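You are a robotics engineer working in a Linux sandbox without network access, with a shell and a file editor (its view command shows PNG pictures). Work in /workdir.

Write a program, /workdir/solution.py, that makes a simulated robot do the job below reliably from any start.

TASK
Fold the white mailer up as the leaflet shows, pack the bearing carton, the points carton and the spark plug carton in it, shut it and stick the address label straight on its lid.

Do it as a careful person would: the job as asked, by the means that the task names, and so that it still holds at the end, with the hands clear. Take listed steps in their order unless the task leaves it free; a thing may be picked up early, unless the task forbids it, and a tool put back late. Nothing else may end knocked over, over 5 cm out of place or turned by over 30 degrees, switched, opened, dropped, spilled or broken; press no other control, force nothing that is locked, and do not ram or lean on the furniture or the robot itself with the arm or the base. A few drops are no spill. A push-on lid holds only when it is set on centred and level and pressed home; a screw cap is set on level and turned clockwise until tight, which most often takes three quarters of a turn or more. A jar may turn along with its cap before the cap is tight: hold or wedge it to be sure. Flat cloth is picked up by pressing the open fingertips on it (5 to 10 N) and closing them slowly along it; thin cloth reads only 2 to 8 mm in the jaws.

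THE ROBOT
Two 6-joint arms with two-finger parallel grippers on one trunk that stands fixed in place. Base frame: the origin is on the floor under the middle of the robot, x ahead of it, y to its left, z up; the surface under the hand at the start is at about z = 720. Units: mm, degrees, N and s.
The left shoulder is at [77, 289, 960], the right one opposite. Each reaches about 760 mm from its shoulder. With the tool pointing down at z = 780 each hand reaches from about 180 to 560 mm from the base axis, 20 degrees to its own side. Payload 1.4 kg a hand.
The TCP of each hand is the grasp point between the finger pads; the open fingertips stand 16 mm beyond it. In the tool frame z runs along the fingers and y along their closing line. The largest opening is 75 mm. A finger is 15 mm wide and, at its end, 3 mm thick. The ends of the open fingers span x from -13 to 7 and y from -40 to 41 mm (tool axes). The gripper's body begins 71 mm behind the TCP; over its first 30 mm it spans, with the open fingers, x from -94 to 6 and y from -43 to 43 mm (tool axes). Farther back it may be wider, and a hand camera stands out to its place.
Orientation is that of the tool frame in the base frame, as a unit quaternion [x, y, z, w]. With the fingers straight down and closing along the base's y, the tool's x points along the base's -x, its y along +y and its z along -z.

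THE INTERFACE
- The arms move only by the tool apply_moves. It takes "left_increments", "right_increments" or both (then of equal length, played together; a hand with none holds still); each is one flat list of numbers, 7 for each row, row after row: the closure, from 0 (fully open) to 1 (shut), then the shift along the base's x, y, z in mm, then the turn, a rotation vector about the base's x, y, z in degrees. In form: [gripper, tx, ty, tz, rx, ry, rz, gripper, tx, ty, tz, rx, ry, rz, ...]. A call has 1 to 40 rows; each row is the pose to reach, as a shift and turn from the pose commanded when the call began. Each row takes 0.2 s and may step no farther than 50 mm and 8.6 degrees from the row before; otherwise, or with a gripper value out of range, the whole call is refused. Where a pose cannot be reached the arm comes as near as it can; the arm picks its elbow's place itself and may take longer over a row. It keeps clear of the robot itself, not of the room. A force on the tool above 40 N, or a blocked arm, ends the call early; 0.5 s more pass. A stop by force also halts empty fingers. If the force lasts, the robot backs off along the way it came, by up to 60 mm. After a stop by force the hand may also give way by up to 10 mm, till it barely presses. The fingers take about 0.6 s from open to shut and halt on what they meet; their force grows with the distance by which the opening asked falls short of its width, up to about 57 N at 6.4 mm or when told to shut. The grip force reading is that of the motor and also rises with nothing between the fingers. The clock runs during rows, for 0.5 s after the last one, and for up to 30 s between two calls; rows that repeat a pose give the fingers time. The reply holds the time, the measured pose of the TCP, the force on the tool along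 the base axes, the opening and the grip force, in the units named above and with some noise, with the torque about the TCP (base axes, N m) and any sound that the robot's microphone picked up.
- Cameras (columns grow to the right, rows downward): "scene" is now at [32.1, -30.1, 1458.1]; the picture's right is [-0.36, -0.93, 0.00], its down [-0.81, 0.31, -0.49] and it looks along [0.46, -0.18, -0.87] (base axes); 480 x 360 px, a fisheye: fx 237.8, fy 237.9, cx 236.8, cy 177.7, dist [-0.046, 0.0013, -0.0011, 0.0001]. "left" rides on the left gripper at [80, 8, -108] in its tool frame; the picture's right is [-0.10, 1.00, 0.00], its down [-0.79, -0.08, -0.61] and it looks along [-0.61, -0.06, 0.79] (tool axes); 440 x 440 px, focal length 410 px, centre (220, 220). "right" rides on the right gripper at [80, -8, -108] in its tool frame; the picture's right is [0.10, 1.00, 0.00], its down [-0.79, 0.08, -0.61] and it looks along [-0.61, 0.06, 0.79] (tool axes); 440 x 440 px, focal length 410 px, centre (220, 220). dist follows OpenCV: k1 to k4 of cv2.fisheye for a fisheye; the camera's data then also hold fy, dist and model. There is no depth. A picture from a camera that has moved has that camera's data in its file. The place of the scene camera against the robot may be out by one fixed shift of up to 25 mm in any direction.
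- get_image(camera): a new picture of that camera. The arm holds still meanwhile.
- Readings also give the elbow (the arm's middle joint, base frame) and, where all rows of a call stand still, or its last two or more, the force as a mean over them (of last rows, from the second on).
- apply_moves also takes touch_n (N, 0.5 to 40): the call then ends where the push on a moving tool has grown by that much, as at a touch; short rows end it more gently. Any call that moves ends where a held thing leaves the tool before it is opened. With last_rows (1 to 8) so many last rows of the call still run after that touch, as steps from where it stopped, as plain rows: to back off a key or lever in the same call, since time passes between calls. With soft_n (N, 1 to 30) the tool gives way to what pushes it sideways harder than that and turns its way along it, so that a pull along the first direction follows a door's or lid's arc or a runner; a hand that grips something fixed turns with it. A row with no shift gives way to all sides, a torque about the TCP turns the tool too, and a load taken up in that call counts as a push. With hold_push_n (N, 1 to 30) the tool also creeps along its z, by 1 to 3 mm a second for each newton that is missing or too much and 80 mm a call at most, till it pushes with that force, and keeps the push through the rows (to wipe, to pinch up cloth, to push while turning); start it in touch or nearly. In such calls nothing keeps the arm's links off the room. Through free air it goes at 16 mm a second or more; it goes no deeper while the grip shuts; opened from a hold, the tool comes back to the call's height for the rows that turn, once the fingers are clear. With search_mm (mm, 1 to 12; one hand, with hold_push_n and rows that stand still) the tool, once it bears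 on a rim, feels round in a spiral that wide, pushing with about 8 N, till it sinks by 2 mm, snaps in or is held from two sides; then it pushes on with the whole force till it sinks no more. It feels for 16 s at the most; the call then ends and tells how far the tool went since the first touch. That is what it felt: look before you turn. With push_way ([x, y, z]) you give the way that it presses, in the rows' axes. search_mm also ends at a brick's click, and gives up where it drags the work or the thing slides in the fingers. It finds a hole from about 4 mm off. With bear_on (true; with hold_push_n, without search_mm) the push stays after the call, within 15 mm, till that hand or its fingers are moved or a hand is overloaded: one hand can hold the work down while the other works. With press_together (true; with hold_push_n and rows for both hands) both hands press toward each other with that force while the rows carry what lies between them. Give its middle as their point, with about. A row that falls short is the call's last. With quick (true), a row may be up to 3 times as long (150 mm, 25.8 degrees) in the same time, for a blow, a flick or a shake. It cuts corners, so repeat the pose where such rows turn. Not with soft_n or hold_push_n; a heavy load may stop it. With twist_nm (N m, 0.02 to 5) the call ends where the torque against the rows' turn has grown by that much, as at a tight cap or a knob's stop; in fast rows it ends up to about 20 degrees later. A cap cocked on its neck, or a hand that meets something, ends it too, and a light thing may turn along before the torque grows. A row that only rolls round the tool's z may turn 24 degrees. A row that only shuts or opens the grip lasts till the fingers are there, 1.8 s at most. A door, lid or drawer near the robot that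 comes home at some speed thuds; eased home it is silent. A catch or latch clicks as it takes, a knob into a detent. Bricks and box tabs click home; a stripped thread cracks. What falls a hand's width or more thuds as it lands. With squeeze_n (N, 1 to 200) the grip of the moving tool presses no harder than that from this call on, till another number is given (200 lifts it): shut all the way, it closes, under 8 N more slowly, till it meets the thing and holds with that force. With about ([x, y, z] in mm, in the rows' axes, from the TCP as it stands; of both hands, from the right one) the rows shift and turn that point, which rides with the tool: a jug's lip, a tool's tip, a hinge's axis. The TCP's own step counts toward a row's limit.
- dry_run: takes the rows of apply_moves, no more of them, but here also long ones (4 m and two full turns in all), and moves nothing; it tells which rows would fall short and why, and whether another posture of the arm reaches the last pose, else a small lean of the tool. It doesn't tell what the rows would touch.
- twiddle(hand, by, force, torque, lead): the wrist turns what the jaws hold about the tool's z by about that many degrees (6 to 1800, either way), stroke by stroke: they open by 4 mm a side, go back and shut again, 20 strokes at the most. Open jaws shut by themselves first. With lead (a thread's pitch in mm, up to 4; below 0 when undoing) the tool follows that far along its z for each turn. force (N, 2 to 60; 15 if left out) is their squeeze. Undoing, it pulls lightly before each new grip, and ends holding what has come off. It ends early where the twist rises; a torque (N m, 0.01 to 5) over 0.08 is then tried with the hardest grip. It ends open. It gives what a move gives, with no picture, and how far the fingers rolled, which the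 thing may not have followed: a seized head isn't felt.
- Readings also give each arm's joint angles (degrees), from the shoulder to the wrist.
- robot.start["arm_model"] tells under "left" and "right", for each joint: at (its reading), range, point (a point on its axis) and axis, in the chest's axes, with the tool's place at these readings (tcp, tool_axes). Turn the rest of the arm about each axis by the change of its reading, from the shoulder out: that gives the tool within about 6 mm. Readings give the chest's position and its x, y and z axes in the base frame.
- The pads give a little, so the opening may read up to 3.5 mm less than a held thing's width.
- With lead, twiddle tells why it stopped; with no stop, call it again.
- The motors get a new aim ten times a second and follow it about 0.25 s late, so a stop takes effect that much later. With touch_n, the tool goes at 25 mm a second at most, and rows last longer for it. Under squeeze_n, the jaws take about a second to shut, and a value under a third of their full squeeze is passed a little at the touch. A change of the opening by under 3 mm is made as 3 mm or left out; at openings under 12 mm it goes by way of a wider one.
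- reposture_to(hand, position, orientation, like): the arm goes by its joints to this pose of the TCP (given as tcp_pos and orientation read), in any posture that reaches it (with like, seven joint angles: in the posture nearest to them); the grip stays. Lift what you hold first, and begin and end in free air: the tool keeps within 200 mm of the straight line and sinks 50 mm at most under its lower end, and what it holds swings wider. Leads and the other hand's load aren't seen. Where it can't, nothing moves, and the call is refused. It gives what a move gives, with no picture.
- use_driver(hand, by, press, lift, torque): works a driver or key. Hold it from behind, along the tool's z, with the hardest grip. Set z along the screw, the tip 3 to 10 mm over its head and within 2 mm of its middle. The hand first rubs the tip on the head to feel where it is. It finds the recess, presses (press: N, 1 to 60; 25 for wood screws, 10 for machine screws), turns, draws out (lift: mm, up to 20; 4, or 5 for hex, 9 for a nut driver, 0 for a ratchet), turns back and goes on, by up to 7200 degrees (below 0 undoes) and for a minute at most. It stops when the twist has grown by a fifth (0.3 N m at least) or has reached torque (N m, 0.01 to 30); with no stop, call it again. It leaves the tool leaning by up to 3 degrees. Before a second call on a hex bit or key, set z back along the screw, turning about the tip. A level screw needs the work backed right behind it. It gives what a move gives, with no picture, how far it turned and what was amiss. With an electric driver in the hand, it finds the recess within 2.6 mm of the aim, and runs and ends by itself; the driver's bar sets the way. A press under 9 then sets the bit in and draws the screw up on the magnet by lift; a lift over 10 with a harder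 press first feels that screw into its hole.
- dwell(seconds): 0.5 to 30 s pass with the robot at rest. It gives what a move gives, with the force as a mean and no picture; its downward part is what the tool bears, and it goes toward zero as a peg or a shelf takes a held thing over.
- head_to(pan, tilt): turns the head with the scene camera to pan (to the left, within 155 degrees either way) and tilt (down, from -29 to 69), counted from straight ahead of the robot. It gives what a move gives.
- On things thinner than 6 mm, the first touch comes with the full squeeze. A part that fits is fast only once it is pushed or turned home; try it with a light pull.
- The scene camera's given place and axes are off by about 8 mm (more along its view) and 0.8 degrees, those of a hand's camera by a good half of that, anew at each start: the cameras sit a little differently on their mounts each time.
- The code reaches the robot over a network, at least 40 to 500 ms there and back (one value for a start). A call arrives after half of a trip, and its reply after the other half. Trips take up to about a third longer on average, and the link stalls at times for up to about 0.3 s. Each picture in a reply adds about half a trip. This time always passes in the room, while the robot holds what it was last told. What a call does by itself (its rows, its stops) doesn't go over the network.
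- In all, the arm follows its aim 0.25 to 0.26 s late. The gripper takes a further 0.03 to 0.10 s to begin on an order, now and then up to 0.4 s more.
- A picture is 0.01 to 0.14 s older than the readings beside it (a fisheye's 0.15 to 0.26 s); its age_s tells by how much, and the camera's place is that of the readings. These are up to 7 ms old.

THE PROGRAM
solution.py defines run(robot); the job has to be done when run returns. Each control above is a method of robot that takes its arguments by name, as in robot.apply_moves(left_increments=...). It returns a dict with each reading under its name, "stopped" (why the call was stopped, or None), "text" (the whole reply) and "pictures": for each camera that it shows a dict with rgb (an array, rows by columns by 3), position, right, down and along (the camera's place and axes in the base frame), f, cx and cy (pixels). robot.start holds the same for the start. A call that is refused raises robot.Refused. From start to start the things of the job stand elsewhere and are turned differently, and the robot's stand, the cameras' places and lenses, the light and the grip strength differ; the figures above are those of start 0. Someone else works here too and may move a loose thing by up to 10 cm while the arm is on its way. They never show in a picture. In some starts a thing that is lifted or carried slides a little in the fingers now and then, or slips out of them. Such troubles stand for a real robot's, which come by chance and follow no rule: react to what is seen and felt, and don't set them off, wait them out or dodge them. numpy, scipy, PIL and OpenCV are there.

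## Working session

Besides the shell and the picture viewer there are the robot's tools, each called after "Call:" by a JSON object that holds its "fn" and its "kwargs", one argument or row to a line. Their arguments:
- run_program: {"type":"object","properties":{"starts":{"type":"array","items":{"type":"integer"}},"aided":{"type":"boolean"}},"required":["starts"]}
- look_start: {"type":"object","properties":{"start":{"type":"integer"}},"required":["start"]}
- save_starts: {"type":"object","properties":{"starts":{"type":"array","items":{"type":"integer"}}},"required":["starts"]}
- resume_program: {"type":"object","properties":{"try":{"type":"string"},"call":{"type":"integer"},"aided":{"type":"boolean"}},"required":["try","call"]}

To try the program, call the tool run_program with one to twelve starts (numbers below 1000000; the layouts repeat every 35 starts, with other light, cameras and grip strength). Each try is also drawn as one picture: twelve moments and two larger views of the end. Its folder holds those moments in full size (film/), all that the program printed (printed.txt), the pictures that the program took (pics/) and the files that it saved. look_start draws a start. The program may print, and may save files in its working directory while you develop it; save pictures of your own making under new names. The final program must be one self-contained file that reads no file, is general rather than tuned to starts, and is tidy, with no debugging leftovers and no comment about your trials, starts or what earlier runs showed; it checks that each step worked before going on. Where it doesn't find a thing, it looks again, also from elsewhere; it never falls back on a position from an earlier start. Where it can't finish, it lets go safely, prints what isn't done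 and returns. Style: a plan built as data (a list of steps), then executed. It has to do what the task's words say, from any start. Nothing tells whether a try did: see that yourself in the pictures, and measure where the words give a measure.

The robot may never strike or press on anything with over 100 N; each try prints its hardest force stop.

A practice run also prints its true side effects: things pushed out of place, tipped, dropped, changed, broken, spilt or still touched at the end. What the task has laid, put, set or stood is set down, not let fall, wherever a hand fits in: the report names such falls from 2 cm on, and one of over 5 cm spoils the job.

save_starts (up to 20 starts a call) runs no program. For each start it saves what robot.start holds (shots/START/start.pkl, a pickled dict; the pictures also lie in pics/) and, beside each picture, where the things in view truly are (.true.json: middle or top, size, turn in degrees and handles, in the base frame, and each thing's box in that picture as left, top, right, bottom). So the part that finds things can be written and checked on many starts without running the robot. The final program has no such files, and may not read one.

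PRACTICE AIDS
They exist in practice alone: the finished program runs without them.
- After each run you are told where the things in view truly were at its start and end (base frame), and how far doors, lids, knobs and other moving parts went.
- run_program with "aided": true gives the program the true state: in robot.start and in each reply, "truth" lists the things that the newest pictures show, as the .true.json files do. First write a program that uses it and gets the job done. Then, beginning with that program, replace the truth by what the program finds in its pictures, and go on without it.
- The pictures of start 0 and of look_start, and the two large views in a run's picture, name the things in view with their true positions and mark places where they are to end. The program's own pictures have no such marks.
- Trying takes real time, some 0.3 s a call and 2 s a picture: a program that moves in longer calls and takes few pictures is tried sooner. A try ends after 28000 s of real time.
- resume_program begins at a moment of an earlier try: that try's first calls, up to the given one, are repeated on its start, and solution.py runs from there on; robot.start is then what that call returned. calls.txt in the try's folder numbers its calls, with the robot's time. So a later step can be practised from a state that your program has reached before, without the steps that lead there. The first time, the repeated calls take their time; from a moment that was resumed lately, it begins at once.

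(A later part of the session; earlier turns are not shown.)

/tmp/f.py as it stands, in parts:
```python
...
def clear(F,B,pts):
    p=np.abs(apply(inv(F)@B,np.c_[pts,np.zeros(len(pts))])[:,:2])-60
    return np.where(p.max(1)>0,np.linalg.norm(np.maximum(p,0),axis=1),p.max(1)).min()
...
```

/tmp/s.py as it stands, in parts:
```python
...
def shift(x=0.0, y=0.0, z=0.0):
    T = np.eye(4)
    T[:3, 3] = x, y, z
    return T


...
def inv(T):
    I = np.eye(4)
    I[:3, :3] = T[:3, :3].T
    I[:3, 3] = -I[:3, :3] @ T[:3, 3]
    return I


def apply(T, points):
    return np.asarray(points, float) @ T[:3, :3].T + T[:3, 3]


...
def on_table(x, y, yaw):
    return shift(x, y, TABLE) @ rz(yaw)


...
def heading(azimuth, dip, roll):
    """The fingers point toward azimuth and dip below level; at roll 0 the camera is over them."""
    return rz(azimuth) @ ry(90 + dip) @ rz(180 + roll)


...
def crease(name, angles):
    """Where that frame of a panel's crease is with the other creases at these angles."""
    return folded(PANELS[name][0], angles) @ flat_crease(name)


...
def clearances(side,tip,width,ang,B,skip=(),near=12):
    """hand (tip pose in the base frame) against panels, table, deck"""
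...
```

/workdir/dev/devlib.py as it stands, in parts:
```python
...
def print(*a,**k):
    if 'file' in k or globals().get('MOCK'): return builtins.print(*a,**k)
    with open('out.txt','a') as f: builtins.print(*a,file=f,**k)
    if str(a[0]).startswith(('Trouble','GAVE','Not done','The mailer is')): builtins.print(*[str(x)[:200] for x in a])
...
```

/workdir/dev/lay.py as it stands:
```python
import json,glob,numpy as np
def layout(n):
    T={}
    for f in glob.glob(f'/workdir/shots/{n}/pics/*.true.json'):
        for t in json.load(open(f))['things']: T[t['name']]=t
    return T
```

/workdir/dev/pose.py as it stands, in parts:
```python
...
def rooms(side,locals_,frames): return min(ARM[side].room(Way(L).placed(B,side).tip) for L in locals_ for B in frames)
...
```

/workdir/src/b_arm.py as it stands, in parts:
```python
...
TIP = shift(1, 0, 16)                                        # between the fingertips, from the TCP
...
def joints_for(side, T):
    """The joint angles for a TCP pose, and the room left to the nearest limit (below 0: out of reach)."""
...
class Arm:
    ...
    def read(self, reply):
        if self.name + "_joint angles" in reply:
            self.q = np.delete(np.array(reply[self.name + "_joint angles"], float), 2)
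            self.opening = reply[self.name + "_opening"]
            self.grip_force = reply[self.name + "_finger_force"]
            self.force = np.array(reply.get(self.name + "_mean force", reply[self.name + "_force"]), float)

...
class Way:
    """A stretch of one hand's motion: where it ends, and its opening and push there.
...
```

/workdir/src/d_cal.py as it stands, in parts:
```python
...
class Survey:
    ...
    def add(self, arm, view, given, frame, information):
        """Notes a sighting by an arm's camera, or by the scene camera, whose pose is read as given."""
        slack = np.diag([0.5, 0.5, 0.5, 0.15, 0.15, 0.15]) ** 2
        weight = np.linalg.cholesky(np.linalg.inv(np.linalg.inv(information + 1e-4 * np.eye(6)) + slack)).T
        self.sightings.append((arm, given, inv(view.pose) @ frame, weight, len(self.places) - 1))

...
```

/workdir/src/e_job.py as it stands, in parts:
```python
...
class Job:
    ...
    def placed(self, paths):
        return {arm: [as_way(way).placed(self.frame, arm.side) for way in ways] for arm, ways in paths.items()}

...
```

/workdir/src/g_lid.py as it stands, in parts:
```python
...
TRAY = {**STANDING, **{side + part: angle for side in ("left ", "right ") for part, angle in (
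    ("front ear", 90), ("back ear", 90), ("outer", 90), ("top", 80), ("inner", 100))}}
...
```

```bash
cd /workdir; cat src/b_arm.py | sed -n 1,330p
```

```text
# ---------------------------------------------------------------- arms

JOINT_RANGE = np.array([[-148, 173], [-88, 118], [28, 175], [-88, 88], [2, 178], [-118, 118]], float)
FRICTION = np.array([0.28, 1.08, 0.68, 0.6, 0.62, 0.62])     # how far each joint trails its aim
STIFFNESS = np.array([80.0, 80.0, 80.0, 10.0, 10.0, 10.0])   # N m / rad
YIELD = 0.6                                                  # the share of the sag that a push causes too
OPEN = 75.0
TIP = shift(1, 0, 16)                                        # between the fingertips, from the TCP
FLANGE = shift(166.3, 0, -44) @ ry(90)
MOST_GIVE = 112.0                                            # an arm that gives way farther counts as blocked
MOST_LEAN = 25.0                                             # off a wanted pose that is out of reach
HAND = ((1, 2, 11, 6), (-2, 3, 0, 10), (-8, 6, -15, 16), (-14, 13, -38, 21), (-48, 13, -46, 20),     # x, y, z, radius
        (-14, 28, -71, 27), (-44, 28, -71, 27), (-75, 28, -71, 27), (-44, 0, -105, 33), (-44, 0, -135, 33), (-44, 0, -170, 36),
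        (10, 0, -123, 11), (32, 0, -123, 11), (54, 0, -123, 11), (88, 8, -118, 21))

# What an arm's readings are off by, and how far that may be: joint zeros, sag under the arm's own
# weight, the place and lean of its foot, and the seat of its camera.
ZERO, SAG, FOOT, MOUNT, GEAR = slice(0, 6), slice(6, 12), slice(12, 18), slice(18, 24), slice(24, 30)
ARM_MEAN = np.r_[np.zeros(6), 0, 0.07, 0.15, 1.0, 2.0, 0.5, np.zeros(4), -1.0, 0, np.zeros(12)]
ARM_SPREAD = np.r_[1.5, 1.5, 1.5, 3, 3, 3, 0.01, 0.05, 0.15, 0.5, 0.8, 0.5, 8, 5, 4, 0.5, 0.6, 0.01,
                   6, 4, 8, 0.6, 0.6, 0.6, 0.4, 0.2, 0.3, 0.3, 0.5, 0.1]


def chain(side, q):
    """The TCP's pose, and a point on each joint's axis and that axis, for the joint angles q."""
    links = ((shift(60, 300 * side, 960), 2, -side, q[0]), (shift(20), 1, 1, q[1]),
             (shift(z=264), 1, 1, q[2] - 90), (shift(245, 0, 60), 1, 1, q[3]),
             (shift(74), 2, side, q[4] - 90), (np.eye(4), 0, -side, q[5]))
    T, points, axes = np.eye(4), [], []
    for link, axis, sign, angle in links:
        T = T @ link @ turn(axis, sign * angle)
        points.append(T[:3, 3])
        axes.append(sign * T[:3, axis])
    return T @ FLANGE, np.array(points), np.array(axes)


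def joints_for(side, T):
    """The joint angles for a TCP pose, and the room left to the nearest limit (below 0: out of reach)."""
    wrist = apply(T, [-44, 0, -166.3]) - [60, 300 * side, 960]
    swing = np.degrees(np.arctan2(wrist[1], wrist[0]))
    z, wrist = rotate(rz(-swing), [T[:3, 2], wrist])
    q5 = 90 + side * np.degrees(np.arcsin(np.clip(z[1], -1, 1)))
    pitch = wrap(np.degrees(np.arctan2(-z[2], z[0])) - 90) + 90
    x, y = wrist[0] - 20 - 74 * cos(pitch), wrist[2] + 74 * sin(pitch)
    upper, fore, span = 264.0, np.hypot(245, 60), np.hypot(x, y)
    bend = np.arccos(np.clip((span ** 2 - upper ** 2 - fore ** 2) / (2 * upper * fore), -1, 1))
    q2 = np.degrees(np.arctan2(x, y) - np.arctan2(fore * np.sin(bend), upper + fore * np.cos(bend)))
    q3 = np.degrees(bend + np.arctan2(60, 245))
    roll = inv(rz(swing) @ ry(pitch) @ rz(side * (q5 - 90))) @ T @ ry(-90)
    q = np.array([-side * swing, q2, q3, pitch - q2 - q3 + 90, q5,
                  -side * np.degrees(np.arctan2(roll[2, 1], roll[1, 1]))])
    return q, min((q - JOINT_RANGE[:, 0]).min(), (JOINT_RANGE[:, 1] - q).min(), upper + fore - span)


def off_deck(side, q):
    """The room that the wrist, the camera and the open fingers have to the deck that stands out from the robot's trunk."""
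    (x, _, z), *parts = apply(chain(side, q)[0], [(-44, 0, -166.3), (95, 0, -118), *product((-86, 0), (-58, 58), [-52])])
    return np.array([max(x - 205, z - 975), *(max(x - 176, z - 920, 790 - z) for x, _, z in parts)]) / 2


def pose_of(position, *axes):
    T = shift(*position)
    u, _, v = np.linalg.svd(np.array(axes, float).T)
    T[:3, :3] = u @ v
    return T


class Arm:
    """One arm: its readings, what it was last told, and where its fingertips truly are."""

    def __init__(self, name, reply):
        self.name, self.side = name, 1 if name == "left" else -1
        self.errors = ARM_MEAN.copy()
        self.read(reply)
        picture = reply["pictures"][name]
        self.lens = inv(chain(self.side, self.q)[0]) @ pose_of(
            picture["position"], picture["right"], picture["down"], picture["along"])
        self.aim = self.q.copy()        # the joint angles last commanded
        self.lead = np.zeros(6)         # the part of the aim that overcomes the joints' friction
        self.goal = self.q.copy()       # the readings wanted
        self.push = np.zeros(6)         # the force and the torque (N mm) wanted at the fingertips
        self.extra = np.zeros(3)        # the part of that force that keeps them on their path
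        self.width = min(self.opening, OPEN)
        self.load = 0.0                 # how far what it holds stands out from the fingertips
        self.adrift = False             # whether a stop, or a row that fell short, has left the aim unsure

    def read(self, reply):
        if self.name + "_joint angles" in reply:
            self.q = np.delete(np.array(reply[self.name + "_joint angles"], float), 2)
            self.opening = reply[self.name + "_opening"]
            self.grip_force = reply[self.name + "_finger_force"]
            self.force = np.array(reply.get(self.name + "_mean force", reply[self.name + "_force"]), float)

    def bent(self, q, errors):
        """How far the links stand from the readings q."""
        T, points, axes = chain(self.side, q)
        weights = ((8.0, apply(T, [-35, 0, -120]), 6), (10.0, (points[2] + points[3]) / 2, 3), (5.0, points[3], 3))
        load = sum((np.arange(6) < reach) * (axes * np.cross(at - points, -newtons * UP)).sum(1)
                   for newtons, at, reach in weights) / 1000
        return errors[ZERO] + errors[SAG] * load + errors[GEAR] * (q - [30, 25, 90, 50, 90, 0]) / 60

    def foot(self, errors):
        shoulder = shift(60, 300 * self.side, 960)
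        return shoulder @ nudge(errors[FOOT]) @ inv(shoulder)

    def tcp(self, q, errors):
        return self.foot(errors) @ chain(self.side, q + self.bent(q, errors))[0]

    def camera(self, q, errors):
        return self.tcp(q, errors) @ self.lens @ nudge(errors[MOUNT])

    def tip_at(self, q):
        return self.tcp(q, self.errors) @ TIP

    @property
    def tip(self):
        torque = np.radians(self.aim - self.lead - self.q) * STIFFNESS
        return self.tip_at(self.q - YIELD * self.errors[SAG] * torque)

    @property
    def wanted(self):
        return self.tip_at(self.goal)

    def exact(self, tip):
        """The readings at which the fingertips truly have this pose, and the room left to the limits and the trunk."""
        true, room = joints_for(self.side, inv(self.foot(self.errors)) @ tip @ inv(TIP))
        q = true - self.bent(true - self.errors[ZERO], self.errors)
        q = true - self.bent(q, self.errors)
        return q, min(room, (q - JOINT_RANGE[:, 0]).min(), (JOINT_RANGE[:, 1] - q).min(), *off_deck(self.side, q))

    def room(self, *tips):
        return min(self.exact(tip)[1] for tip in tips)

    def solve(self, tip, push=np.zeros(6)):
        """The readings that bring the fingertips to this pose or, with the least lean, to its place."""
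        q, room = self.exact(tip)
        give = self.give(q, push)
        low, high = JOINT_RANGE[:, 0] + 3 - np.minimum(give, 0), JOINT_RANGE[:, 1] - 3 - np.maximum(give, 0)
        on_deck = lambda q: np.minimum(off_deck(self.side, q + give) - 3, 0)
        if room > 3 and (low < q).all() and (q < high).all() and not on_deck(q).any():
            return q

        def misses(q):
            T = self.tip_at(q)
            return np.r_[(T - tip)[:3, 3], 0.15 * rotvec(T @ inv(tip)), on_deck(q)]

        fit = least_squares(misses, np.clip(q, low + 0.1, high - 0.1), bounds=(low, high), ftol=1e-3, max_nfev=15)
        if np.linalg.norm(fit.fun) > 0.15 * MOST_LEAN:
            raise Failed("the %s hand can't reach %s" % (self.name, tip[:3, 3].round()))
        #@ LEANS.append((self.name,np.linalg.norm(fit.fun)/0.15))
        return fit.x

    def body(self, q, width):
        """Balls that cover the arm and its hand: their middles and radii."""
        T, points, axes = chain(self.side, q + self.bent(q, self.errors))
        hand = np.array([(x, y * s + width / 2 * s * (z > -60), z, r) for x, y, z, r in HAND for s in (-1, 1)])
        fore = points[3] - points[2]
        crook = points[2] + 0.057 * fore + 0.231 * np.cross(fore, axes[2])
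        links = [np.linspace((*a, r), (*b, r), count) for a, b, r, count in (
            (points[1], points[2], 42, 8), (crook, points[3], 38, 9), (points[3], points[4], 38, 3),
            (points[4], points[4] + 66 * self.side * axes[4], 38, 3))]
        balls = np.vstack([np.c_[apply(T, hand[:, :3]), hand[:, 3]], *links])
        return apply(self.foot(self.errors), balls[:, :3]), balls[:, 3]

    def give(self, q, push):
        """How far the joints' aim has to lie beyond q for the fingertips to push with this force and torque."""
        T, points, axes = chain(self.side, q)
        torque = (axes * (np.cross((T @ TIP)[:3, 3] - points, push[:3]) + push[3:])).sum(1) / 1000
        return np.degrees(torque / STIFFNESS) + YIELD * self.errors[SAG] * torque

    def stride(self, begin, end):
        return gap(chain(self.side, begin)[0], chain(self.side, end)[0])

    def increments(self, rows):
        """Rows of (joint aims, opening) as apply_moves takes them."""
        origin, flat = chain(self.side, self.aim)[0], []
        for aim, width in rows:
            T = chain(self.side, aim)[0]
            flat += [1 - width / OPEN, *(T[:3, 3] - origin[:3, 3]), *rotvec(T @ inv(origin))]
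        return [float(v) for v in flat]

    def fall_short(self, before, report):
        """A row that is out of reach leaves the aim on the way to it from the row before. Gives the distance left."""
        missing = np.array(re.search(r"short by ([\d.]+) mm and ([\d.]+)", report).groups(), float)
        share = missing @ (1, 3) / max(np.dot(self.stride(before, self.aim), (1, 3)), 1e-6)
        self.aim, self.adrift = self.aim + min(share, 1) * (before - self.aim), True
        return missing @ (1, 3)

    def softness(self):
        """How far the fingertips give way, in mm for each newton, as a 3 x 3 matrix."""
        return np.array([self.tip_at(self.goal + self.give(self.goal, push))[:3, 3] - self.wanted[:3, 3]
                         for push in np.eye(6)[:3]]).T


class Way:
    """A stretch of one hand's motion: where it ends, and its opening and push there.

    Along the direction loose, Rig.follow lets the push alone rule.
    """

    def __init__(self, tip=None, width=None, push=None, joints=None, loose=(0, 0, 0)):
        self.tip, self.width, self.joints, self.loose = tip, width, joints, np.array(loose, float)
        self.push = None if push is None else np.r_[push, np.zeros(6 - len(push))]

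    def placed(self, frame, side):
        """This Way, given in frame, in the base frame; for side -1 its mirror image."""
        T = frame @ np.diag([side, 1, 1, 1])
        tip = None if self.tip is None else T @ self.tip @ np.diag([1, side, 1, 1])
        push = None if self.push is None else np.r_[rotate(T, self.push[:3]), side * rotate(T, self.push[3:])]
        return Way(tip, self.width, push, self.joints, rotate(T, self.loose))


def as_way(step):
    return step if isinstance(step, Way) else Way(step)


SLACK = Way(push=(0, 0, 0))


class Rig:
    """The robot's two arms, moved so that the true fingertips follow given paths."""

    def __init__(self, robot):
        self.robot = robot
        self.left, self.right = Arm("left", robot.start), Arm("right", robot.start)
        self.arms = (self.left, self.right)
        self.heard, self.calls = "", 0
        self.jolts = []                 # the counts of calls at the last stops by force

    def call(self, control, **arguments):
        self.calls += 1
        reply = getattr(self.robot, control)(**arguments)
        for arm in self.arms:
            arm.read(reply)
        self.heard += str(reply.get("heard") or "")
        return reply

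    def wait(self, seconds=0.5):
        self.resume(self.call("dwell", seconds=seconds)["stopped"])

    def send(self, aims, **options):
        """Plays rows of (joint aims, opening) for one or both arms."""
        arms, rows = list(aims), list(zip(*aims.values()))
        while rows:
            played = [(0, [(arm.aim, arm.width) for arm in arms])]          # each with the count of rows done by then
            for number, row in enumerate(rows):
                last = played[-1][1]
                size = max(max(np.divide(arm.stride(a[0], b[0]), (45, 7.5))) for arm, a, b in zip(arms, last, row))
                played += [(number + (s == 1), [(a[0] + s * (b[0] - a[0]), b[1]) for a, b in zip(last, row)])
                           for s in np.linspace(0, 1, int(size) + 2)[1:]]
            played = played[:41]
            reply = self.call("apply_moves", **options, **{
                arm.name + "_increments": arm.increments([row[k] for _, row in played[1:]]) for k, arm in enumerate(arms)})
            short = {arm: reply[key] for arm in arms for key in reply if key.startswith(arm.name + " hand out of reach")}
            ended = re.search(r"row (\d+)", reply["stopped"] or "".join(short.values()))
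            played = played[:1 + int(ended.group(1))] if ended else played
            for arm, end in zip(arms, played[-1][1]):
                arm.aim, arm.width = end
            self.resume(reply["stopped"])
            for arm, report in () if reply["stopped"] else short.items():
                if arm.fall_short(played[-2][1][arms.index(arm)][0], report) > (60 if arm.push.any() else 22):
                    raise Failed("a pose is out of reach: " + report)
            rows = rows[max(played[-1][0], bool(short)):]

    def resume(self, stop):
        """A stop makes both arms slack. After a passing jolt, they take up their aims again, gently."""
        if stop:
            #@ print('   stop dev',*[(a.name[0],a.aim-a.q,np.round(gap(a.tip_at(a.aim),a.tip_at(a.q))),a.q.round()) for a in self.arms])
            aims = {arm: [(q, arm.width) for q in np.linspace(arm.q, arm.aim, 8)[1:]] for arm in self.arms}
            for arm in self.arms:
                arm.aim, arm.adrift = arm.q.copy(), True
            if "left the tool" not in stop:
                self.jolts = [call for call in self.jolts if call > self.calls - 8] + [self.calls]
                if "blocked" in stop or len(self.jolts) > 2:
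                    raise Failed("a move was cut short: " + stop)
            self.send(aims)

    def anchor(self, arm):
        """Gives a free hand its pose outright, so that its aim is sure again."""
        T = chain(arm.side, arm.goal)[0]
        self.call("reposture_to", hand=arm.name, position=T[:3, 3].tolist(), like=np.insert(arm.goal, 2, 0).tolist(),
                  orientation=Rotation.from_matrix(T[:3, :3]).as_quat().tolist())
        arm.aim, arm.lead, arm.adrift = arm.goal, np.zeros(6), False

    def grip(self, arm, width, squeeze=200):
        self.send({arm: [(arm.aim, width)]}, squeeze_n=squeeze)
        self.wait()

    def move(self, paths, speed=120.0, **options):
        """Moves one or both hands through lists of Ways, stretch by stretch in step."""
        paths = {arm: list(map(as_way, ways)) for arm, ways in paths.items()}
        aims = {arm: [] for arm in paths}
        state = {arm: (arm.goal, arm.width, arm.push, arm.lead) for arm in paths}
        for k in range(max(map(len, paths.values()))):
            ways = {arm: ways[k] if k < len(ways) else Way() for arm, ways in paths.items()}
            count = max(self.rows_for(arm, state[arm], way, speed) for arm, way in ways.items())
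            for arm, way in ways.items():
                q0, width0, push0, lead = state[arm]
                width = width0 if way.width is None else way.width
                push = push0 if way.push is None else way.push
                q, begin = q0, arm.tip_at(q0)
                notches = max(1, abs(width - width0) // 3.2)            # the jaws make no smaller steps
                for s in np.arange(1, count + 1) / count:
                    last, pushing = q, push0 + s * (push - push0)
                    if way.joints is not None:
                        q = q0 + s * (way.joints - q0)
                    else:
                        q = arm.solve(begin if way.tip is None else blend(begin, way.tip, s), pushing)
                    lead, give = np.clip(lead + 12 * (q - last), -FRICTION, FRICTION), arm.give(q, pushing)
                    #@ LOADS.append((arm.name,round(np.abs(give[3:]).max(),1),round(np.abs(give[:3]).max(),1)))
                    aims[arm].append((q + lead + give, width0 + np.floor(s * notches) / notches * (width - width0)))
                state[arm] = q, width, push, lead
        for arm in paths:
            arm.goal, _, arm.push, arm.lead = state[arm]
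            arm.extra = arm.extra * arm.push.any()
        self.send(aims, **options)

    def follow(self, paths, most=6.0, speed=80.0, **options):
        """As move, but with up to so many newtons more, where the work holds the fingertips off their path."""
        for k in range(max(map(len, paths.values()))):
            step = {}
            for arm, ways in paths.items():
                way = as_way(ways[min(k, len(ways) - 1)])
                firm = np.eye(3) - np.outer(way.loose, way.loose)
                extra = firm @ (arm.extra + 0.8 * np.linalg.solve(
                    firm @ arm.softness() @ firm + np.eye(3), (arm.wanted - arm.tip)[:3, 3]))
                arm.extra = extra * min(1.0, most / max(np.linalg.norm(extra), 1e-6))
                step[arm] = [Way(way.tip, way.width, np.r_[arm.extra, 0, 0, 0] + (0 if way.push is None else way.push))]
            self.move(step, speed, **options)
```

```bash
cd /workdir; grep -n "^SHUTTING\|^STATIONS\|^NEAR\|^FLAT\|^LEFT_SIDE" src/*.py | cut -c1-200; cat > dev/hp.py <<'E'
import sys; sys.argv=['x','']
exec(open('/workdir/dev/mock.py').read().split('#MAIN')[0])
B=on_table(440,0,-90)
TOUCH.update(['front','left outer','left inner','left top','right outer','right inner','right top'])
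def st(l): return {**TRAY,'left wing':103,'right wing':103,'lid':l,'tuck':66}
def test(name,tip,w,side=1,lids=(60,52,40,25,0,-30)):
    T=Way(tip).placed(B,side).tip; q,room=joints_for(side,T@inv(TIP))
    print(name,'room %.0f'%room,q.round())
    for l in lids:
        c=[x for x in clearances(side,T,w,st(l),B,near=8) if 'ROOM' not in x]
        if c: print('     ',l,c)
if __name__=='__main__':
  for dip in (35,45,55):
    for roll in (0,180):
        for x in (-70,-80):
            test('front dip %d roll %d x %d'%(dip,roll,x),shift(x,-60,46)@heading(0,dip,roll),3)
E
python3 dev/hp.py
```

```text
src/e_place.py:42:NEAR = Station(368, 90, 180, 0.04, [BLANK], [], 25)
src/e_place.py:45:LEFT_SIDE = Station(415, 10, 180, 0.08, [box(-275, 233, -125, 125)], [])
src/e_place.py:47:SHUTTING = Station(440, 0, 120, 0.0, [box(-150, 150, -100, 100)], [box(0, 195, -100, 130)])
src/e_place.py:48:STATIONS = (NEAR, PRISING, FLAT, LEFT_SIDE, RIGHT_SIDE, SHUTTING)
front dip 35 roll 0 x -70 room 11 [ 10.  47. 125.  -5.  36. 107.]
      60 ['left front ear:f1@21=-1', 'left outer:f1@23=-1', 'left top:f2@32=-1', 'left inner:f2@32=-1', 'left wing:f2@22=5']
      52 ['left front ear:f1@21=-1', 'left outer:f1@23=-1', 'left top:f2@32=-1', 'left inner:f2@32=-1']
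      40 ['left front ear:f1@21=-1', 'left outer:f1@23=-1', 'left top:f2@32=-1', 'left inner:f2@32=-1']
      25 ['left front ear:f1@21=-1', 'left outer:f1@23=-1', 'left top:f2@32=-1', 'left inner:f2@32=-1']
      0 ['left front ear:f1@21=-1', 'left outer:f1@23=-1', 'left top:f2@32=-1', 'left inner:f2@32=-1']
      -30 ['left front ear:f1@21=-1', 'left outer:f1@23=-1', 'left top:f2@32=-1', 'left inner:f2@32=-1']
front dip 35 roll 0 x -80 room 14 [  8.  47. 124.  -3.  36. 104.]
      60 ['left front ear:f1@20=-1', 'left top:f2@24=-1']
      52 ['left front ear:f1@20=-1', 'left top:f2@24=-1']
      40 ['left front ear:f1@20=-1', 'left top:f2@24=-1']
      25 ['left front ear:f1@20=-1', 'left top:f2@24=-1']
      0 ['left front ear:f1@20=-1', 'left top:f2@24=-1']
      -30 ['left front ear:f1@20=-1', 'left top:f2@24=-1']
front dip 35 roll 180 x -70 room 37 [ 18.  33. 126.  -3.  39. -60.]
      60 ['front:f2@34=-1', 'lid:f1@49=-1', 'tuck:f2@50=-1', 'left front ear:f1@32=-0', 'left outer:f1@37=-0', 'left top:f1@37=-1', 'left inner:f1@30=-0', 'left wing:f1@34=-1']
      52 ['front:f2@34=-1', 'lid:f1@62=-1', 'tuck:f1@52=-1', 'left front ear:f1@32=-0', 'left outer:f1@37=-0', 'left top:f1@37=-1', 'left inner:f1@30=-0', 'left wing:f1@54=-1']
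      40 ['front:f2@34=-1', 'lid:plate@73=0', 'tuck:f1@73=-1', 'left front ear:f1@32=-0', 'left outer:f1@37=-0', 'left top:f1@37=-1', 'left inner:f1@30=-0', 'left wing:plate@73=0']
      25 ['front:f2@34=-1', 'tuck:plate@81=-1', 'left front ear:f1@32=-0', 'left outer:f1@37=-0', 'left top:f1@37=-1', 'left inner:f1@30=-0', 'left wing:plate@73=3']
      0 ['front:f2@34=-1', 'left front ear:f1@32=-0', 'left outer:f1@37=-0', 'left top:f1@37=-1', 'left inner:f1@30=-0']
      -30 ['front:f2@34=-1', 'left front ear:f1@32=-0', 'left outer:f1@37=-0', 'left top:f1@37=-1', 'left inner:f1@30=-0']
front dip 35 roll 180 x -80 room 36 [ 17.  32. 126.  -1.  38. -62.]
      60 ['lid:f1@49=-1', 'tuck:f1@43=-1', 'left front ear:f2@23=-1', 'left outer:f1@29=-1', 'left top:f1@26=-1', 'left wing:f1@47=-1']
      52 ['lid:f1@62=-0', 'tuck:f1@49=-1', 'left front ear:f2@23=-1', 'left outer:f1@29=-1', 'left top:f1@26=-1', 'left wing:f1@61=2']
      40 ['lid:plate@73=1', 'tuck:f1@65=-1', 'left front ear:f2@23=-1', 'left outer:f1@29=-1', 'left top:f1@26=-1', 'left wing:plate@73=4']
      25 ['tuck:plate@81=2', 'left front ear:f2@23=-1', 'left outer:f1@29=-1', 'left top:f1@26=-1']
      0 ['left front ear:f2@23=-1', 'left outer:f1@29=-1', 'left top:f1@26=-1']
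      -30 ['left front ear:f2@23=-1', 'left outer:f1@29=-1', 'left top:f1@26=-1']
front dip 45 roll 0 x -70 room 11 [ 12.  41. 125.   2.  46. 107.]
      60 ['left front ear:f1@21=-1', 'left outer:f1@23=-1', 'left top:f2@34=-1', 'left inner:f2@30=-1', 'left wing:f2@22=2']
      52 ['left front ear:f1@21=-1', 'left outer:f1@23=-1', 'left top:f2@34=-1', 'left inner:f2@30=-1']
      40 ['left front ear:f1@21=-1', 'left outer:f1@23=-1', 'left top:f2@34=-1', 'left inner:f2@30=-1']
      25 ['left front ear:f1@21=-1', 'left outer:f1@23=-1', 'left top:f2@34=-1', 'left inner:f2@30=-1']
      0 ['left front ear:f1@21=-1', 'left outer:f1@23=-1', 'left top:f2@34=-1', 'left inner:f2@30=-1']
      -30 ['left front ear:f1@21=-1', 'left outer:f1@23=-1', 'left top:f2@34=-1', 'left inner:f2@30=-1']
front dip 45 roll 0 x -80 room 13 [ 10.  41. 125.   4.  46. 105.]
      60 ['left front ear:f2@16=-1', 'left top:f2@27=-1']
      52 ['left front ear:f2@16=-1', 'left top:f2@27=-1']
      40 ['left front ear:f2@16=-1', 'left top:f2@27=-1']
      25 ['left front ear:f2@16=-1', 'left top:f2@27=-1']
      0 ['left front ear:f2@16=-1', 'left top:f2@27=-1']
      -30 ['left front ear:f2@16=-1', 'left top:f2@27=-1']
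front dip 45 roll 180 x -70 room 47 [ 23.  31. 122.   6.  49. -60.]
      60 ['lid:f1@49=-1', 'tuck:f2@57=-1', 'left front ear:f1@31=5', 'left outer:f1@35=6', 'left top:f1@31=-0', 'left inner:f1@31=-0', 'left wing:f1@31=-1']
      52 ['lid:f1@62=-1', 'tuck:f1@52=-1', 'left front ear:f1@31=5', 'left outer:f1@35=6', 'left top:f1@31=-0', 'left inner:f1@31=-0', 'left wing:f1@61=-1']
      40 ['lid:plate@81=-1', 'tuck:f2@58=-1', 'left front ear:f1@31=5', 'left outer:f1@35=6', 'left top:f1@31=-0', 'left inner:f1@31=-0', 'left wing:f1@59=-1']
      25 ['tuck:plate@101=-1', 'left front ear:f1@31=5', 'left outer:f1@35=6', 'left top:f1@31=-0', 'left inner:f1@31=-0', 'left wing:plate@73=-0']
      0 ['left front ear:f1@31=5', 'left outer:f1@35=6', 'left top:f1@31=-0', 'left inner:f1@31=-0']
      -30 ['left front ear:f1@31=5', 'left outer:f1@35=6', 'left top:f1@31=-0', 'left inner:f1@31=-0']
front dip 45 roll 180 x -80 room 47 [ 21.  30. 123.   7.  49. -61.]
      60 ['lid:f1@49=-1', 'tuck:f2@38=-1', 'left front ear:f1@22=-0', 'left outer:f1@27=-1', 'left top:f1@27=-1', 'left wing:f1@38=-0']
      52 ['lid:f1@62=-1', 'tuck:f2@44=-1', 'left front ear:f1@22=-0', 'left outer:f1@27=-1', 'left top:f1@27=-1', 'left wing:f1@48=-1']
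      40 ['lid:plate@81=-0', 'tuck:plate@73=-1', 'left front ear:f1@22=-0', 'left outer:f1@27=-1', 'left top:f1@27=-1', 'left wing:plate@81=-0']
      25 ['tuck:plate@81=-1', 'left front ear:f1@22=-0', 'left outer:f1@27=-1', 'left top:f1@27=-1', 'left wing:plate@73=1']
      0 ['left front ear:f1@22=-0', 'left outer:f1@27=-1', 'left top:f1@27=-1']
      -30 ['left front ear:f1@22=-0', 'left outer:f1@27=-1', 'left top:f1@27=-1']
front dip 55 roll 0 x -70 room 9 [ 15.  37. 123.  10.  56. 109.]
      60 ['left front ear:f1@25=-1', 'left outer:f1@23=-1', 'left top:f2@32=-1', 'left inner:f2@25=-1', 'left wing:f2@29=-1']
      52 ['left front ear:f1@25=-1', 'left outer:f1@23=-1', 'left top:f2@32=-1', 'left inner:f2@25=-1', 'left wing:f2@32=4']
      40 ['left front ear:f1@25=-1', 'left outer:f1@23=-1', 'left top:f2@32=-1', 'left inner:f2@25=-1']
      25 ['left front ear:f1@25=-1', 'left outer:f1@23=-1', 'left top:f2@32=-1', 'left inner:f2@25=-1']
      0 ['left front ear:f1@25=-1', 'left outer:f1@23=-1', 'left top:f2@32=-1', 'left inner:f2@25=-1']
      -30 ['left front ear:f1@25=-1', 'left outer:f1@23=-1', 'left top:f2@32=-1', 'left inner:f2@25=-1']
front dip 55 roll 0 x -80 room 11 [ 14.  37. 123.  11.  56. 107.]
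      60 ['left front ear:f1@20=-1', 'left top:f2@27=-0']
      52 ['left front ear:f1@20=-1', 'left top:f2@27=-0']
      40 ['left front ear:f1@20=-1', 'left top:f2@27=-0']
      25 ['left front ear:f1@20=-1', 'left top:f2@27=-0']
      0 ['left front ear:f1@20=-1', 'left top:f2@27=-0']
      -30 ['left front ear:f1@20=-1', 'left top:f2@27=-0']
front dip 55 roll 180 x -70 room 57 [ 27.  31. 117.  15.  59. -58.]
      60 ['lid:f1@73=-1', 'tuck:f2@62=-1', 'left top:f1@30=5', 'left inner:f1@30=5', 'left wing:f1@29=-1']
      52 ['lid:plate@73=-1', 'tuck:f1@51=-1', 'left top:f1@30=5', 'left inner:f1@30=5', 'left wing:f1@36=-1']
      40 ['lid:plate@81=-1', 'tuck:f1@65=-1', 'left top:f1@30=5', 'left inner:f1@30=5', 'left wing:f1@68=-1']
      25 ['tuck:plate@84=-1', 'left top:f1@30=5', 'left inner:f1@30=5', 'left wing:plate@73=-0']
      0 ['left top:f1@30=5', 'left inner:f1@30=5']
      -30 ['left top:f1@30=5', 'left inner:f1@30=5']
front dip 55 roll 180 x -80 room 57 [ 25.  30. 118.  15.  59. -60.]
      60 ['lid:f1@52=-1', 'tuck:f2@38=-1', 'left front ear:f1@24=2', 'left outer:f1@27=3', 'left top:f1@26=-0', 'left inner:f1@22=-0', 'left wing:f1@36=-1']
      52 ['lid:f1@62=-0', 'tuck:f2@45=-1', 'left front ear:f1@24=2', 'left outer:f1@27=3', 'left top:f1@26=-0', 'left inner:f1@22=-0', 'left wing:f1@73=-1']
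      40 ['lid:plate@89=-1', 'tuck:f2@60=-1', 'left front ear:f1@24=2', 'left outer:f1@27=3', 'left top:f1@26=-0', 'left inner:f1@22=-0', 'left wing:plate@84=-1']
      25 ['tuck:plate@93=-1', 'left front ear:f1@24=2', 'left outer:f1@27=3', 'left top:f1@26=-0', 'left inner:f1@22=-0', 'left wing:plate@81=-1']
      0 ['left front ear:f1@24=2', 'left outer:f1@27=3', 'left top:f1@26=-0', 'left inner:f1@22=-0']
      -30 ['left front ear:f1@24=2', 'left outer:f1@27=3', 'left top:f1@26=-0', 'left inner:f1@22=-0']
```

```bash
cd /workdir; cat > dev/hp2.py <<'E'
exec(open('/workdir/dev/hp.py').read().split("if __name__")[0])
TOUCH.clear(); TOUCH.add('front')
def score(tip,w,lids=(56,45,30,15,0,-30)):
    T=Way(tip).placed(B,1).tip; q,room=joints_for(1,T@inv(TIP))
    out=[(float(x.split('=')[-1]),l,x) for l in lids for x in clearances(1,T,w,st(l),B,near=12) if '=' in x and 'ROOM' not in x and not x.startswith('front:')]
    return min(out,default=(12,)),round(room)
res=[]
for dip in (55,62,70,78):
  for x in (-56,-64,-72,-80):
    for z in (50,):
      res.append((score(shift(x,-60,z)@heading(0,dip,0),3),dip,x,z))
for r in sorted(res,reverse=True)[:8]: print(r)
TOUCH.update(['left outer','left inner','left top','left front ear','left back ear'])
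for dip in (25,30,35):
  for roll in (0,180):
    test('press dip %d roll %d'%(dip,roll),shift(-94,-24,67)@heading(0,dip,roll),50)
E
python3 dev/hp2.py; grep -n "^def drag" -A28 src/e_place.py
```

```text
(((-1.0, 30, 'left wing:plate@73=-1'), 4), 70, -64, 50)
(((-1.0, 30, 'left wing:plate@73=-1'), 3), 78, -72, 50)
(((-1.0, 30, 'left wing:f2@70=-1'), 1), 78, -56, 50)
(((-1.0, 30, 'left wing:f2@68=-1'), 2), 78, -64, 50)
(((-1.0, 15, 'left wing:plate@84=-1'), 3), 70, -56, 50)
(((-1.0, -30, 'left outer:f2@23=-1'), 6), 70, -72, 50)
(((-1.0, -30, 'left inner:f2@21=-1'), 8), 62, -72, 50)
(((-1.0, -30, 'left inner:f2@18=-1'), 10), 55, -72, 50)
press dip 25 roll 0 room 20 [  3.  53. 113.   6.  25.  98.]
      60 ['left wing:f2@-0=3']
      52 ['left wing:f2@-0=5']
press dip 25 roll 180 room 25 [ 10.  37. 118.   5.  27. -68.]
      60 ['left wing:f1@-1=3']
      52 ['left wing:f1@-1=5']
press dip 30 roll 0 room 20 [  4.  50. 114.   9.  30.  98.]
      60 ['left wing:f2@-0=3']
      52 ['left wing:f2@-0=4']
press dip 30 roll 180 room 30 [ 11.  35. 117.   9.  32. -68.]
      60 ['left wing:f1@-0=3']
      52 ['left wing:f1@-0=4']
press dip 35 roll 0 room 19 [  5.  47. 114.  12.  35.  99.]
      60 ['left wing:f2@-0=2']
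      52 ['left wing:f2@-0=4']
      40 ['left wing:f2@-0=7']
press dip 35 roll 180 room 35 [ 13.  34. 116.  13.  37. -68.]
      60 ['lid:f1@21=5', 'left wing:f1@-0=2']
      52 ['lid:f1@26=4', 'left wing:f1@-0=4']
      40 ['lid:f1@41=5', 'left wing:f1@41=5']
      25 ['lid:f1@64=6', 'left wing:f1@60=6']
52:def drag_route(job, target):
53-    """Poses of the flat blank, a stroke apart, that take it to target past the things that can't be moved."""
54-    room = distance_to(job.clutter | (GRID[..., 0] < 120))
55-    rim = edge_points(BLANK, 12)[0]
56-    frame_at = lambda p: on_table(*p) @ inv(PIVOT)
57-    clear = lambda p: room(apply(frame_at(p), rim)).min()
58-    start, end = (np.r_[(T @ PIVOT)[:2, 3], yaw_of(T)] for T in (job.frame, target))
59-    needed, turn, routes = min(20, clear(start) - 3, clear(end) - 3), wrap(end[2] - start[2]), []
60-    for yaw in start[2] + np.array([turn, turn - 360 * np.sign(turn)]):
61-        routes.append([start, np.r_[end[:2], yaw]])
62-        routes += [[start, np.r_[x, y, start[2]], np.r_[x, y, yaw], np.r_[end[:2], yaw]]
63-                   for x in range(400, 501, 20) for y in range(0, 261, 20)]
64-    strokes = lambda a, b: max(np.linalg.norm((b - a)[:2]) / 110, abs(b - a)[2] / 45)
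65-    for route in sorted(routes, key=lambda route: sum(map(strokes, route, route[1:])) + 0.01 * len(route)):
66-        legs = [(a, b) for a, b in zip(route, route[1:]) if strokes(a, b) > 0.12 or b is route[-1]]
67-        if all(clear(p) >= needed for a, b in legs for p in np.linspace(a, b, 2 + int(8 * strokes(a, b)))):
68-            return [frame_at(p) for a, b in legs for p in np.linspace(a, b, 2 + int(strokes(a, b)))[1:]]
69-    raise Failed("there is no room to turn the mailer")
70-
71-
72-def between_frames(A, B, count):
73-    """Frames of the mailer, evenly from A to B."""
74-    return [blend(A @ PIVOT, B @ PIVOT, s) @ inv(PIVOT) for s in np.linspace(0, 1, count)]
75-
76-
77-def wipe(job, paths, force):
78-    """Presses shut fingertips on something flat, and draws it along their paths."""
79-    for arm, path in paths.items():
80-        job.swing_to(arm, Way(shift(z=45) @ path[0], 0))
--
91:def drag(job, target):
92-    """One stroke: both hands press on the flat blank and slide it to target."""
93-    frames = between_frames(job.frame, target, 3 + int(max(np.divide(gap(job.frame @ PIVOT, target @ PIVOT), (20, 8)))))
94-    middle, on_top = frames[len(frames) // 2], distance_to(~job.table)
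95-    rows = range(-50, 111, 10) if job.angles else range(-100, 221, 10)
96-    points = np.array([(x, y, CARD) for x in range(-140, 141, 10) for y in rows
97-                       if cv2.pointPolygonTest(np.float32(BLANK), (x, y), True) > 13])
98-    points = points[np.minimum(on_top(apply(job.frame, points)), on_top(apply(target, points))) > 25]
99-    paths = {}
100-    for arm in job.arms:
101-        x, y, _ = (middle @ PIVOT)[:3, 3]
102-        astray = np.linalg.norm(apply(middle, points) - (np.clip(x, 350, 480), y + 145 * arm.side, TABLE), axis=1)
103-        cramped = np.maximum(350 - np.min([apply(T, points)[:, 0] for T in frames], 0), 0)
104-        point = points[(astray + 3 * cramped).argmin()]
105-        paths[arm] = [shift(*apply(T, point)) @ heading(-5 * arm.side, 72, 180) for T in frames]
106-    wipe(job, paths, 7)
107-    job.frame = target
108-
109-
110-def shove(job, arm, target):
111-    """Slides the mailer by its standing front wall."""
112-    jaws = lambda height=0: shift(-35, -62, 36 + height) @ heading(0, 75, 180)
113-    job.swing(arm, Way(jaws(80), 40))
114-    job.confirm()
115-    job.move(arm, jaws(80), jaws())
116-    job.rig.settle(arm)
117-    job.rig.grip(arm, 0, 20)
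118-    job.frame = target
119-    job.move(arm, jaws(), speed=50)
```

```bash
cd /workdir; cat > dev/hp3.py <<'E'
exec(open('/workdir/dev/hp.py').read().split("if __name__")[0])
TOUCH.clear()
def hook(lid,depth,dx,az,dip,roll,ins):
    c=crease('tuck',{**TRAY,'lid':lid}); return shift(*apply(c,(dx,90,depth)))@heading(az,dip,roll)@shift(z=ins)
def score(depth,dx,az,dip,roll,ins,lids=(56,45,28)):
    out=[];rooms=[]
    for l in lids:
        T=Way(hook(l,depth,dx,az,dip,roll,ins)).placed(B,-1).tip; rooms.append(joints_for(-1,T@inv(TIP))[1])
        out+=[(float(x.split('=')[-1]),l,x) for x in clearances(-1,T,0,{**st(l),'tuck':68},B,near=16) if '=' in x and 'ROOM' not in x]
    for l in (0,-30): T=Way(hook(l,25,0,az,dip,roll,ins)).placed(B,-1).tip; rooms.append(joints_for(-1,T@inv(TIP))[1])
    return min(out,default=(16,)),round(min(rooms))
for roll in (0,20,135,160,180):
  for az,dip in ((0,20),(10,15),(20,20),(10,30)):
    res=[(score(d,dx,az,dip,roll,22),d,dx) for d in (40,48,56) for dx in (-6,0,6)]
    print(roll,az,dip,max(res))
E
time python3 dev/hp3.py
```

```text
0 0 20 (((4.0, 56, 'right top:f1@28=4'), 6), 40, 0)
0 10 15 (((3.0, 56, 'right outer:f1@29=3'), -26), 48, 6)
0 20 20 (((6.0, 56, 'right outer:f1@26=6'), -34), 56, 6)
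0 10 30 (((6.0, 56, 'tuck:f2@22=6'), -8), 48, 6)
20 0 20 (((5.0, 28, 'right wing:f1@14=5'), 19), 40, 0)
20 10 15 (((4.0, 56, 'right outer:f2@29=4'), -4), 40, 0)
20 20 20 (((5.0, 28, 'tuck:f1@22=5'), -12), 48, 6)
20 10 30 (((5.0, 56, 'right outer:f2@24=5'), 13), 48, 0)
135 0 20 (((-1.0, 28, 'tuck:f2@27=-1'), 19), 48, 0)
135 10 15 (((2.0, 28, 'tuck:f1@27=2'), 21), 56, -6)
135 20 20 (((2.0, 28, 'tuck:f1@27=2'), 32), 56, -6)
135 10 30 (((-1.0, 45, 'tuck:f1@27=-1'), 33), 48, 6)
160 0 20 (((-1.0, 45, 'tuck:f2@23=-1'), 20), 56, 6)
160 10 15 (((-1.0, 45, 'tuck:f1@27=-1'), 21), 56, -6)
160 20 20 (((-1.0, 45, 'tuck:f1@26=-1'), 32), 40, -6)
160 10 30 (((-1.0, 28, 'tuck:f2@31=-1'), 34), 56, -6)
180 0 20 (((-1.0, 45, 'tuck:f2@29=-1'), 20), 48, -6)
180 10 15 (((-1.0, 45, 'tuck:f2@23=-1'), 22), 56, 6)
180 20 20 (((-1.0, 45, 'tuck:f2@21=-1'), 25), 48, 6)
180 10 30 (((-1.0, 45, 'tuck:f2@20=-1'), 34), 40, 6)
real	0m5.501s
user	0m5.604s
sys	0m0.049s
```

```bash
cd /workdir; sed -i '/^for roll in/,$d' dev/hp3.py; cat >> dev/hp3.py <<'E'
for roll in (20,30,45,60):
  for az,dip in ((0,20),(0,28),(5,25),(10,30),(10,22)):
    res=[(score(d,dx,az,dip,roll,22),d,dx) for d in (40,46,52) for dx in (-3,0,3,6)]
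    print(roll,az,dip,max(res))
E
time python3 dev/hp3.py
```

```text
20 0 20 (((5.0, 28, 'right wing:f1@14=5'), 19), 40, 0)
20 0 28 (((5.0, 56, 'right outer:f1@26=5'), 27), 46, 0)
20 5 25 (((5.0, 28, 'tuck:f1@26=5'), 19), 46, 3)
20 10 30 (((6.0, 28, 'tuck:f1@26=6'), 13), 52, 6)
20 10 22 (((5.0, 28, 'right wing:f1@11=5'), 6), 40, 0)
30 0 20 (((4.0, 28, 'tuck:f1@26=4'), 19), 46, 3)
30 0 28 (((5.0, 28, 'tuck:f1@29=5'), 27), 46, 0)
30 5 25 (((5.0, 56, 'right outer:f2@27=5'), 25), 46, 0)
30 10 30 (((6.0, 28, 'right wing:f1@8=6'), 23), 46, 0)
30 10 22 (((4.0, 56, 'right outer:f2@27=4'), 17), 46, 0)
45 0 20 (((4.0, 28, 'tuck:f1@29=4'), 19), 46, 0)
45 0 28 (((4.0, 28, 'tuck:f1@29=4'), 27), 52, 3)
45 5 25 (((4.0, 56, 'right outer:f2@27=4'), 25), 52, 3)
45 10 30 (((5.0, 56, 'right outer:f2@26=5'), 32), 52, 0)
45 10 22 (((5.0, 28, 'tuck:f1@29=5'), 25), 46, 0)
60 0 20 (((4.0, 56, 'right outer:f2@29=4'), 19), 52, 3)
60 0 28 (((5.0, 28, 'tuck:f1@32=5'), 21), 52, 0)
60 5 25 (((5.0, 56, 'right outer:f2@27=5'), 25), 52, 0)
60 10 30 (((5.0, 28, 'tuck:f1@29=5'), 32), 52, 0)
60 10 22 (((5.0, 28, 'tuck:f1@26=5'), 25), 52, 3)
real	0m7.198s
user	0m7.190s
sys	0m0.059s
```

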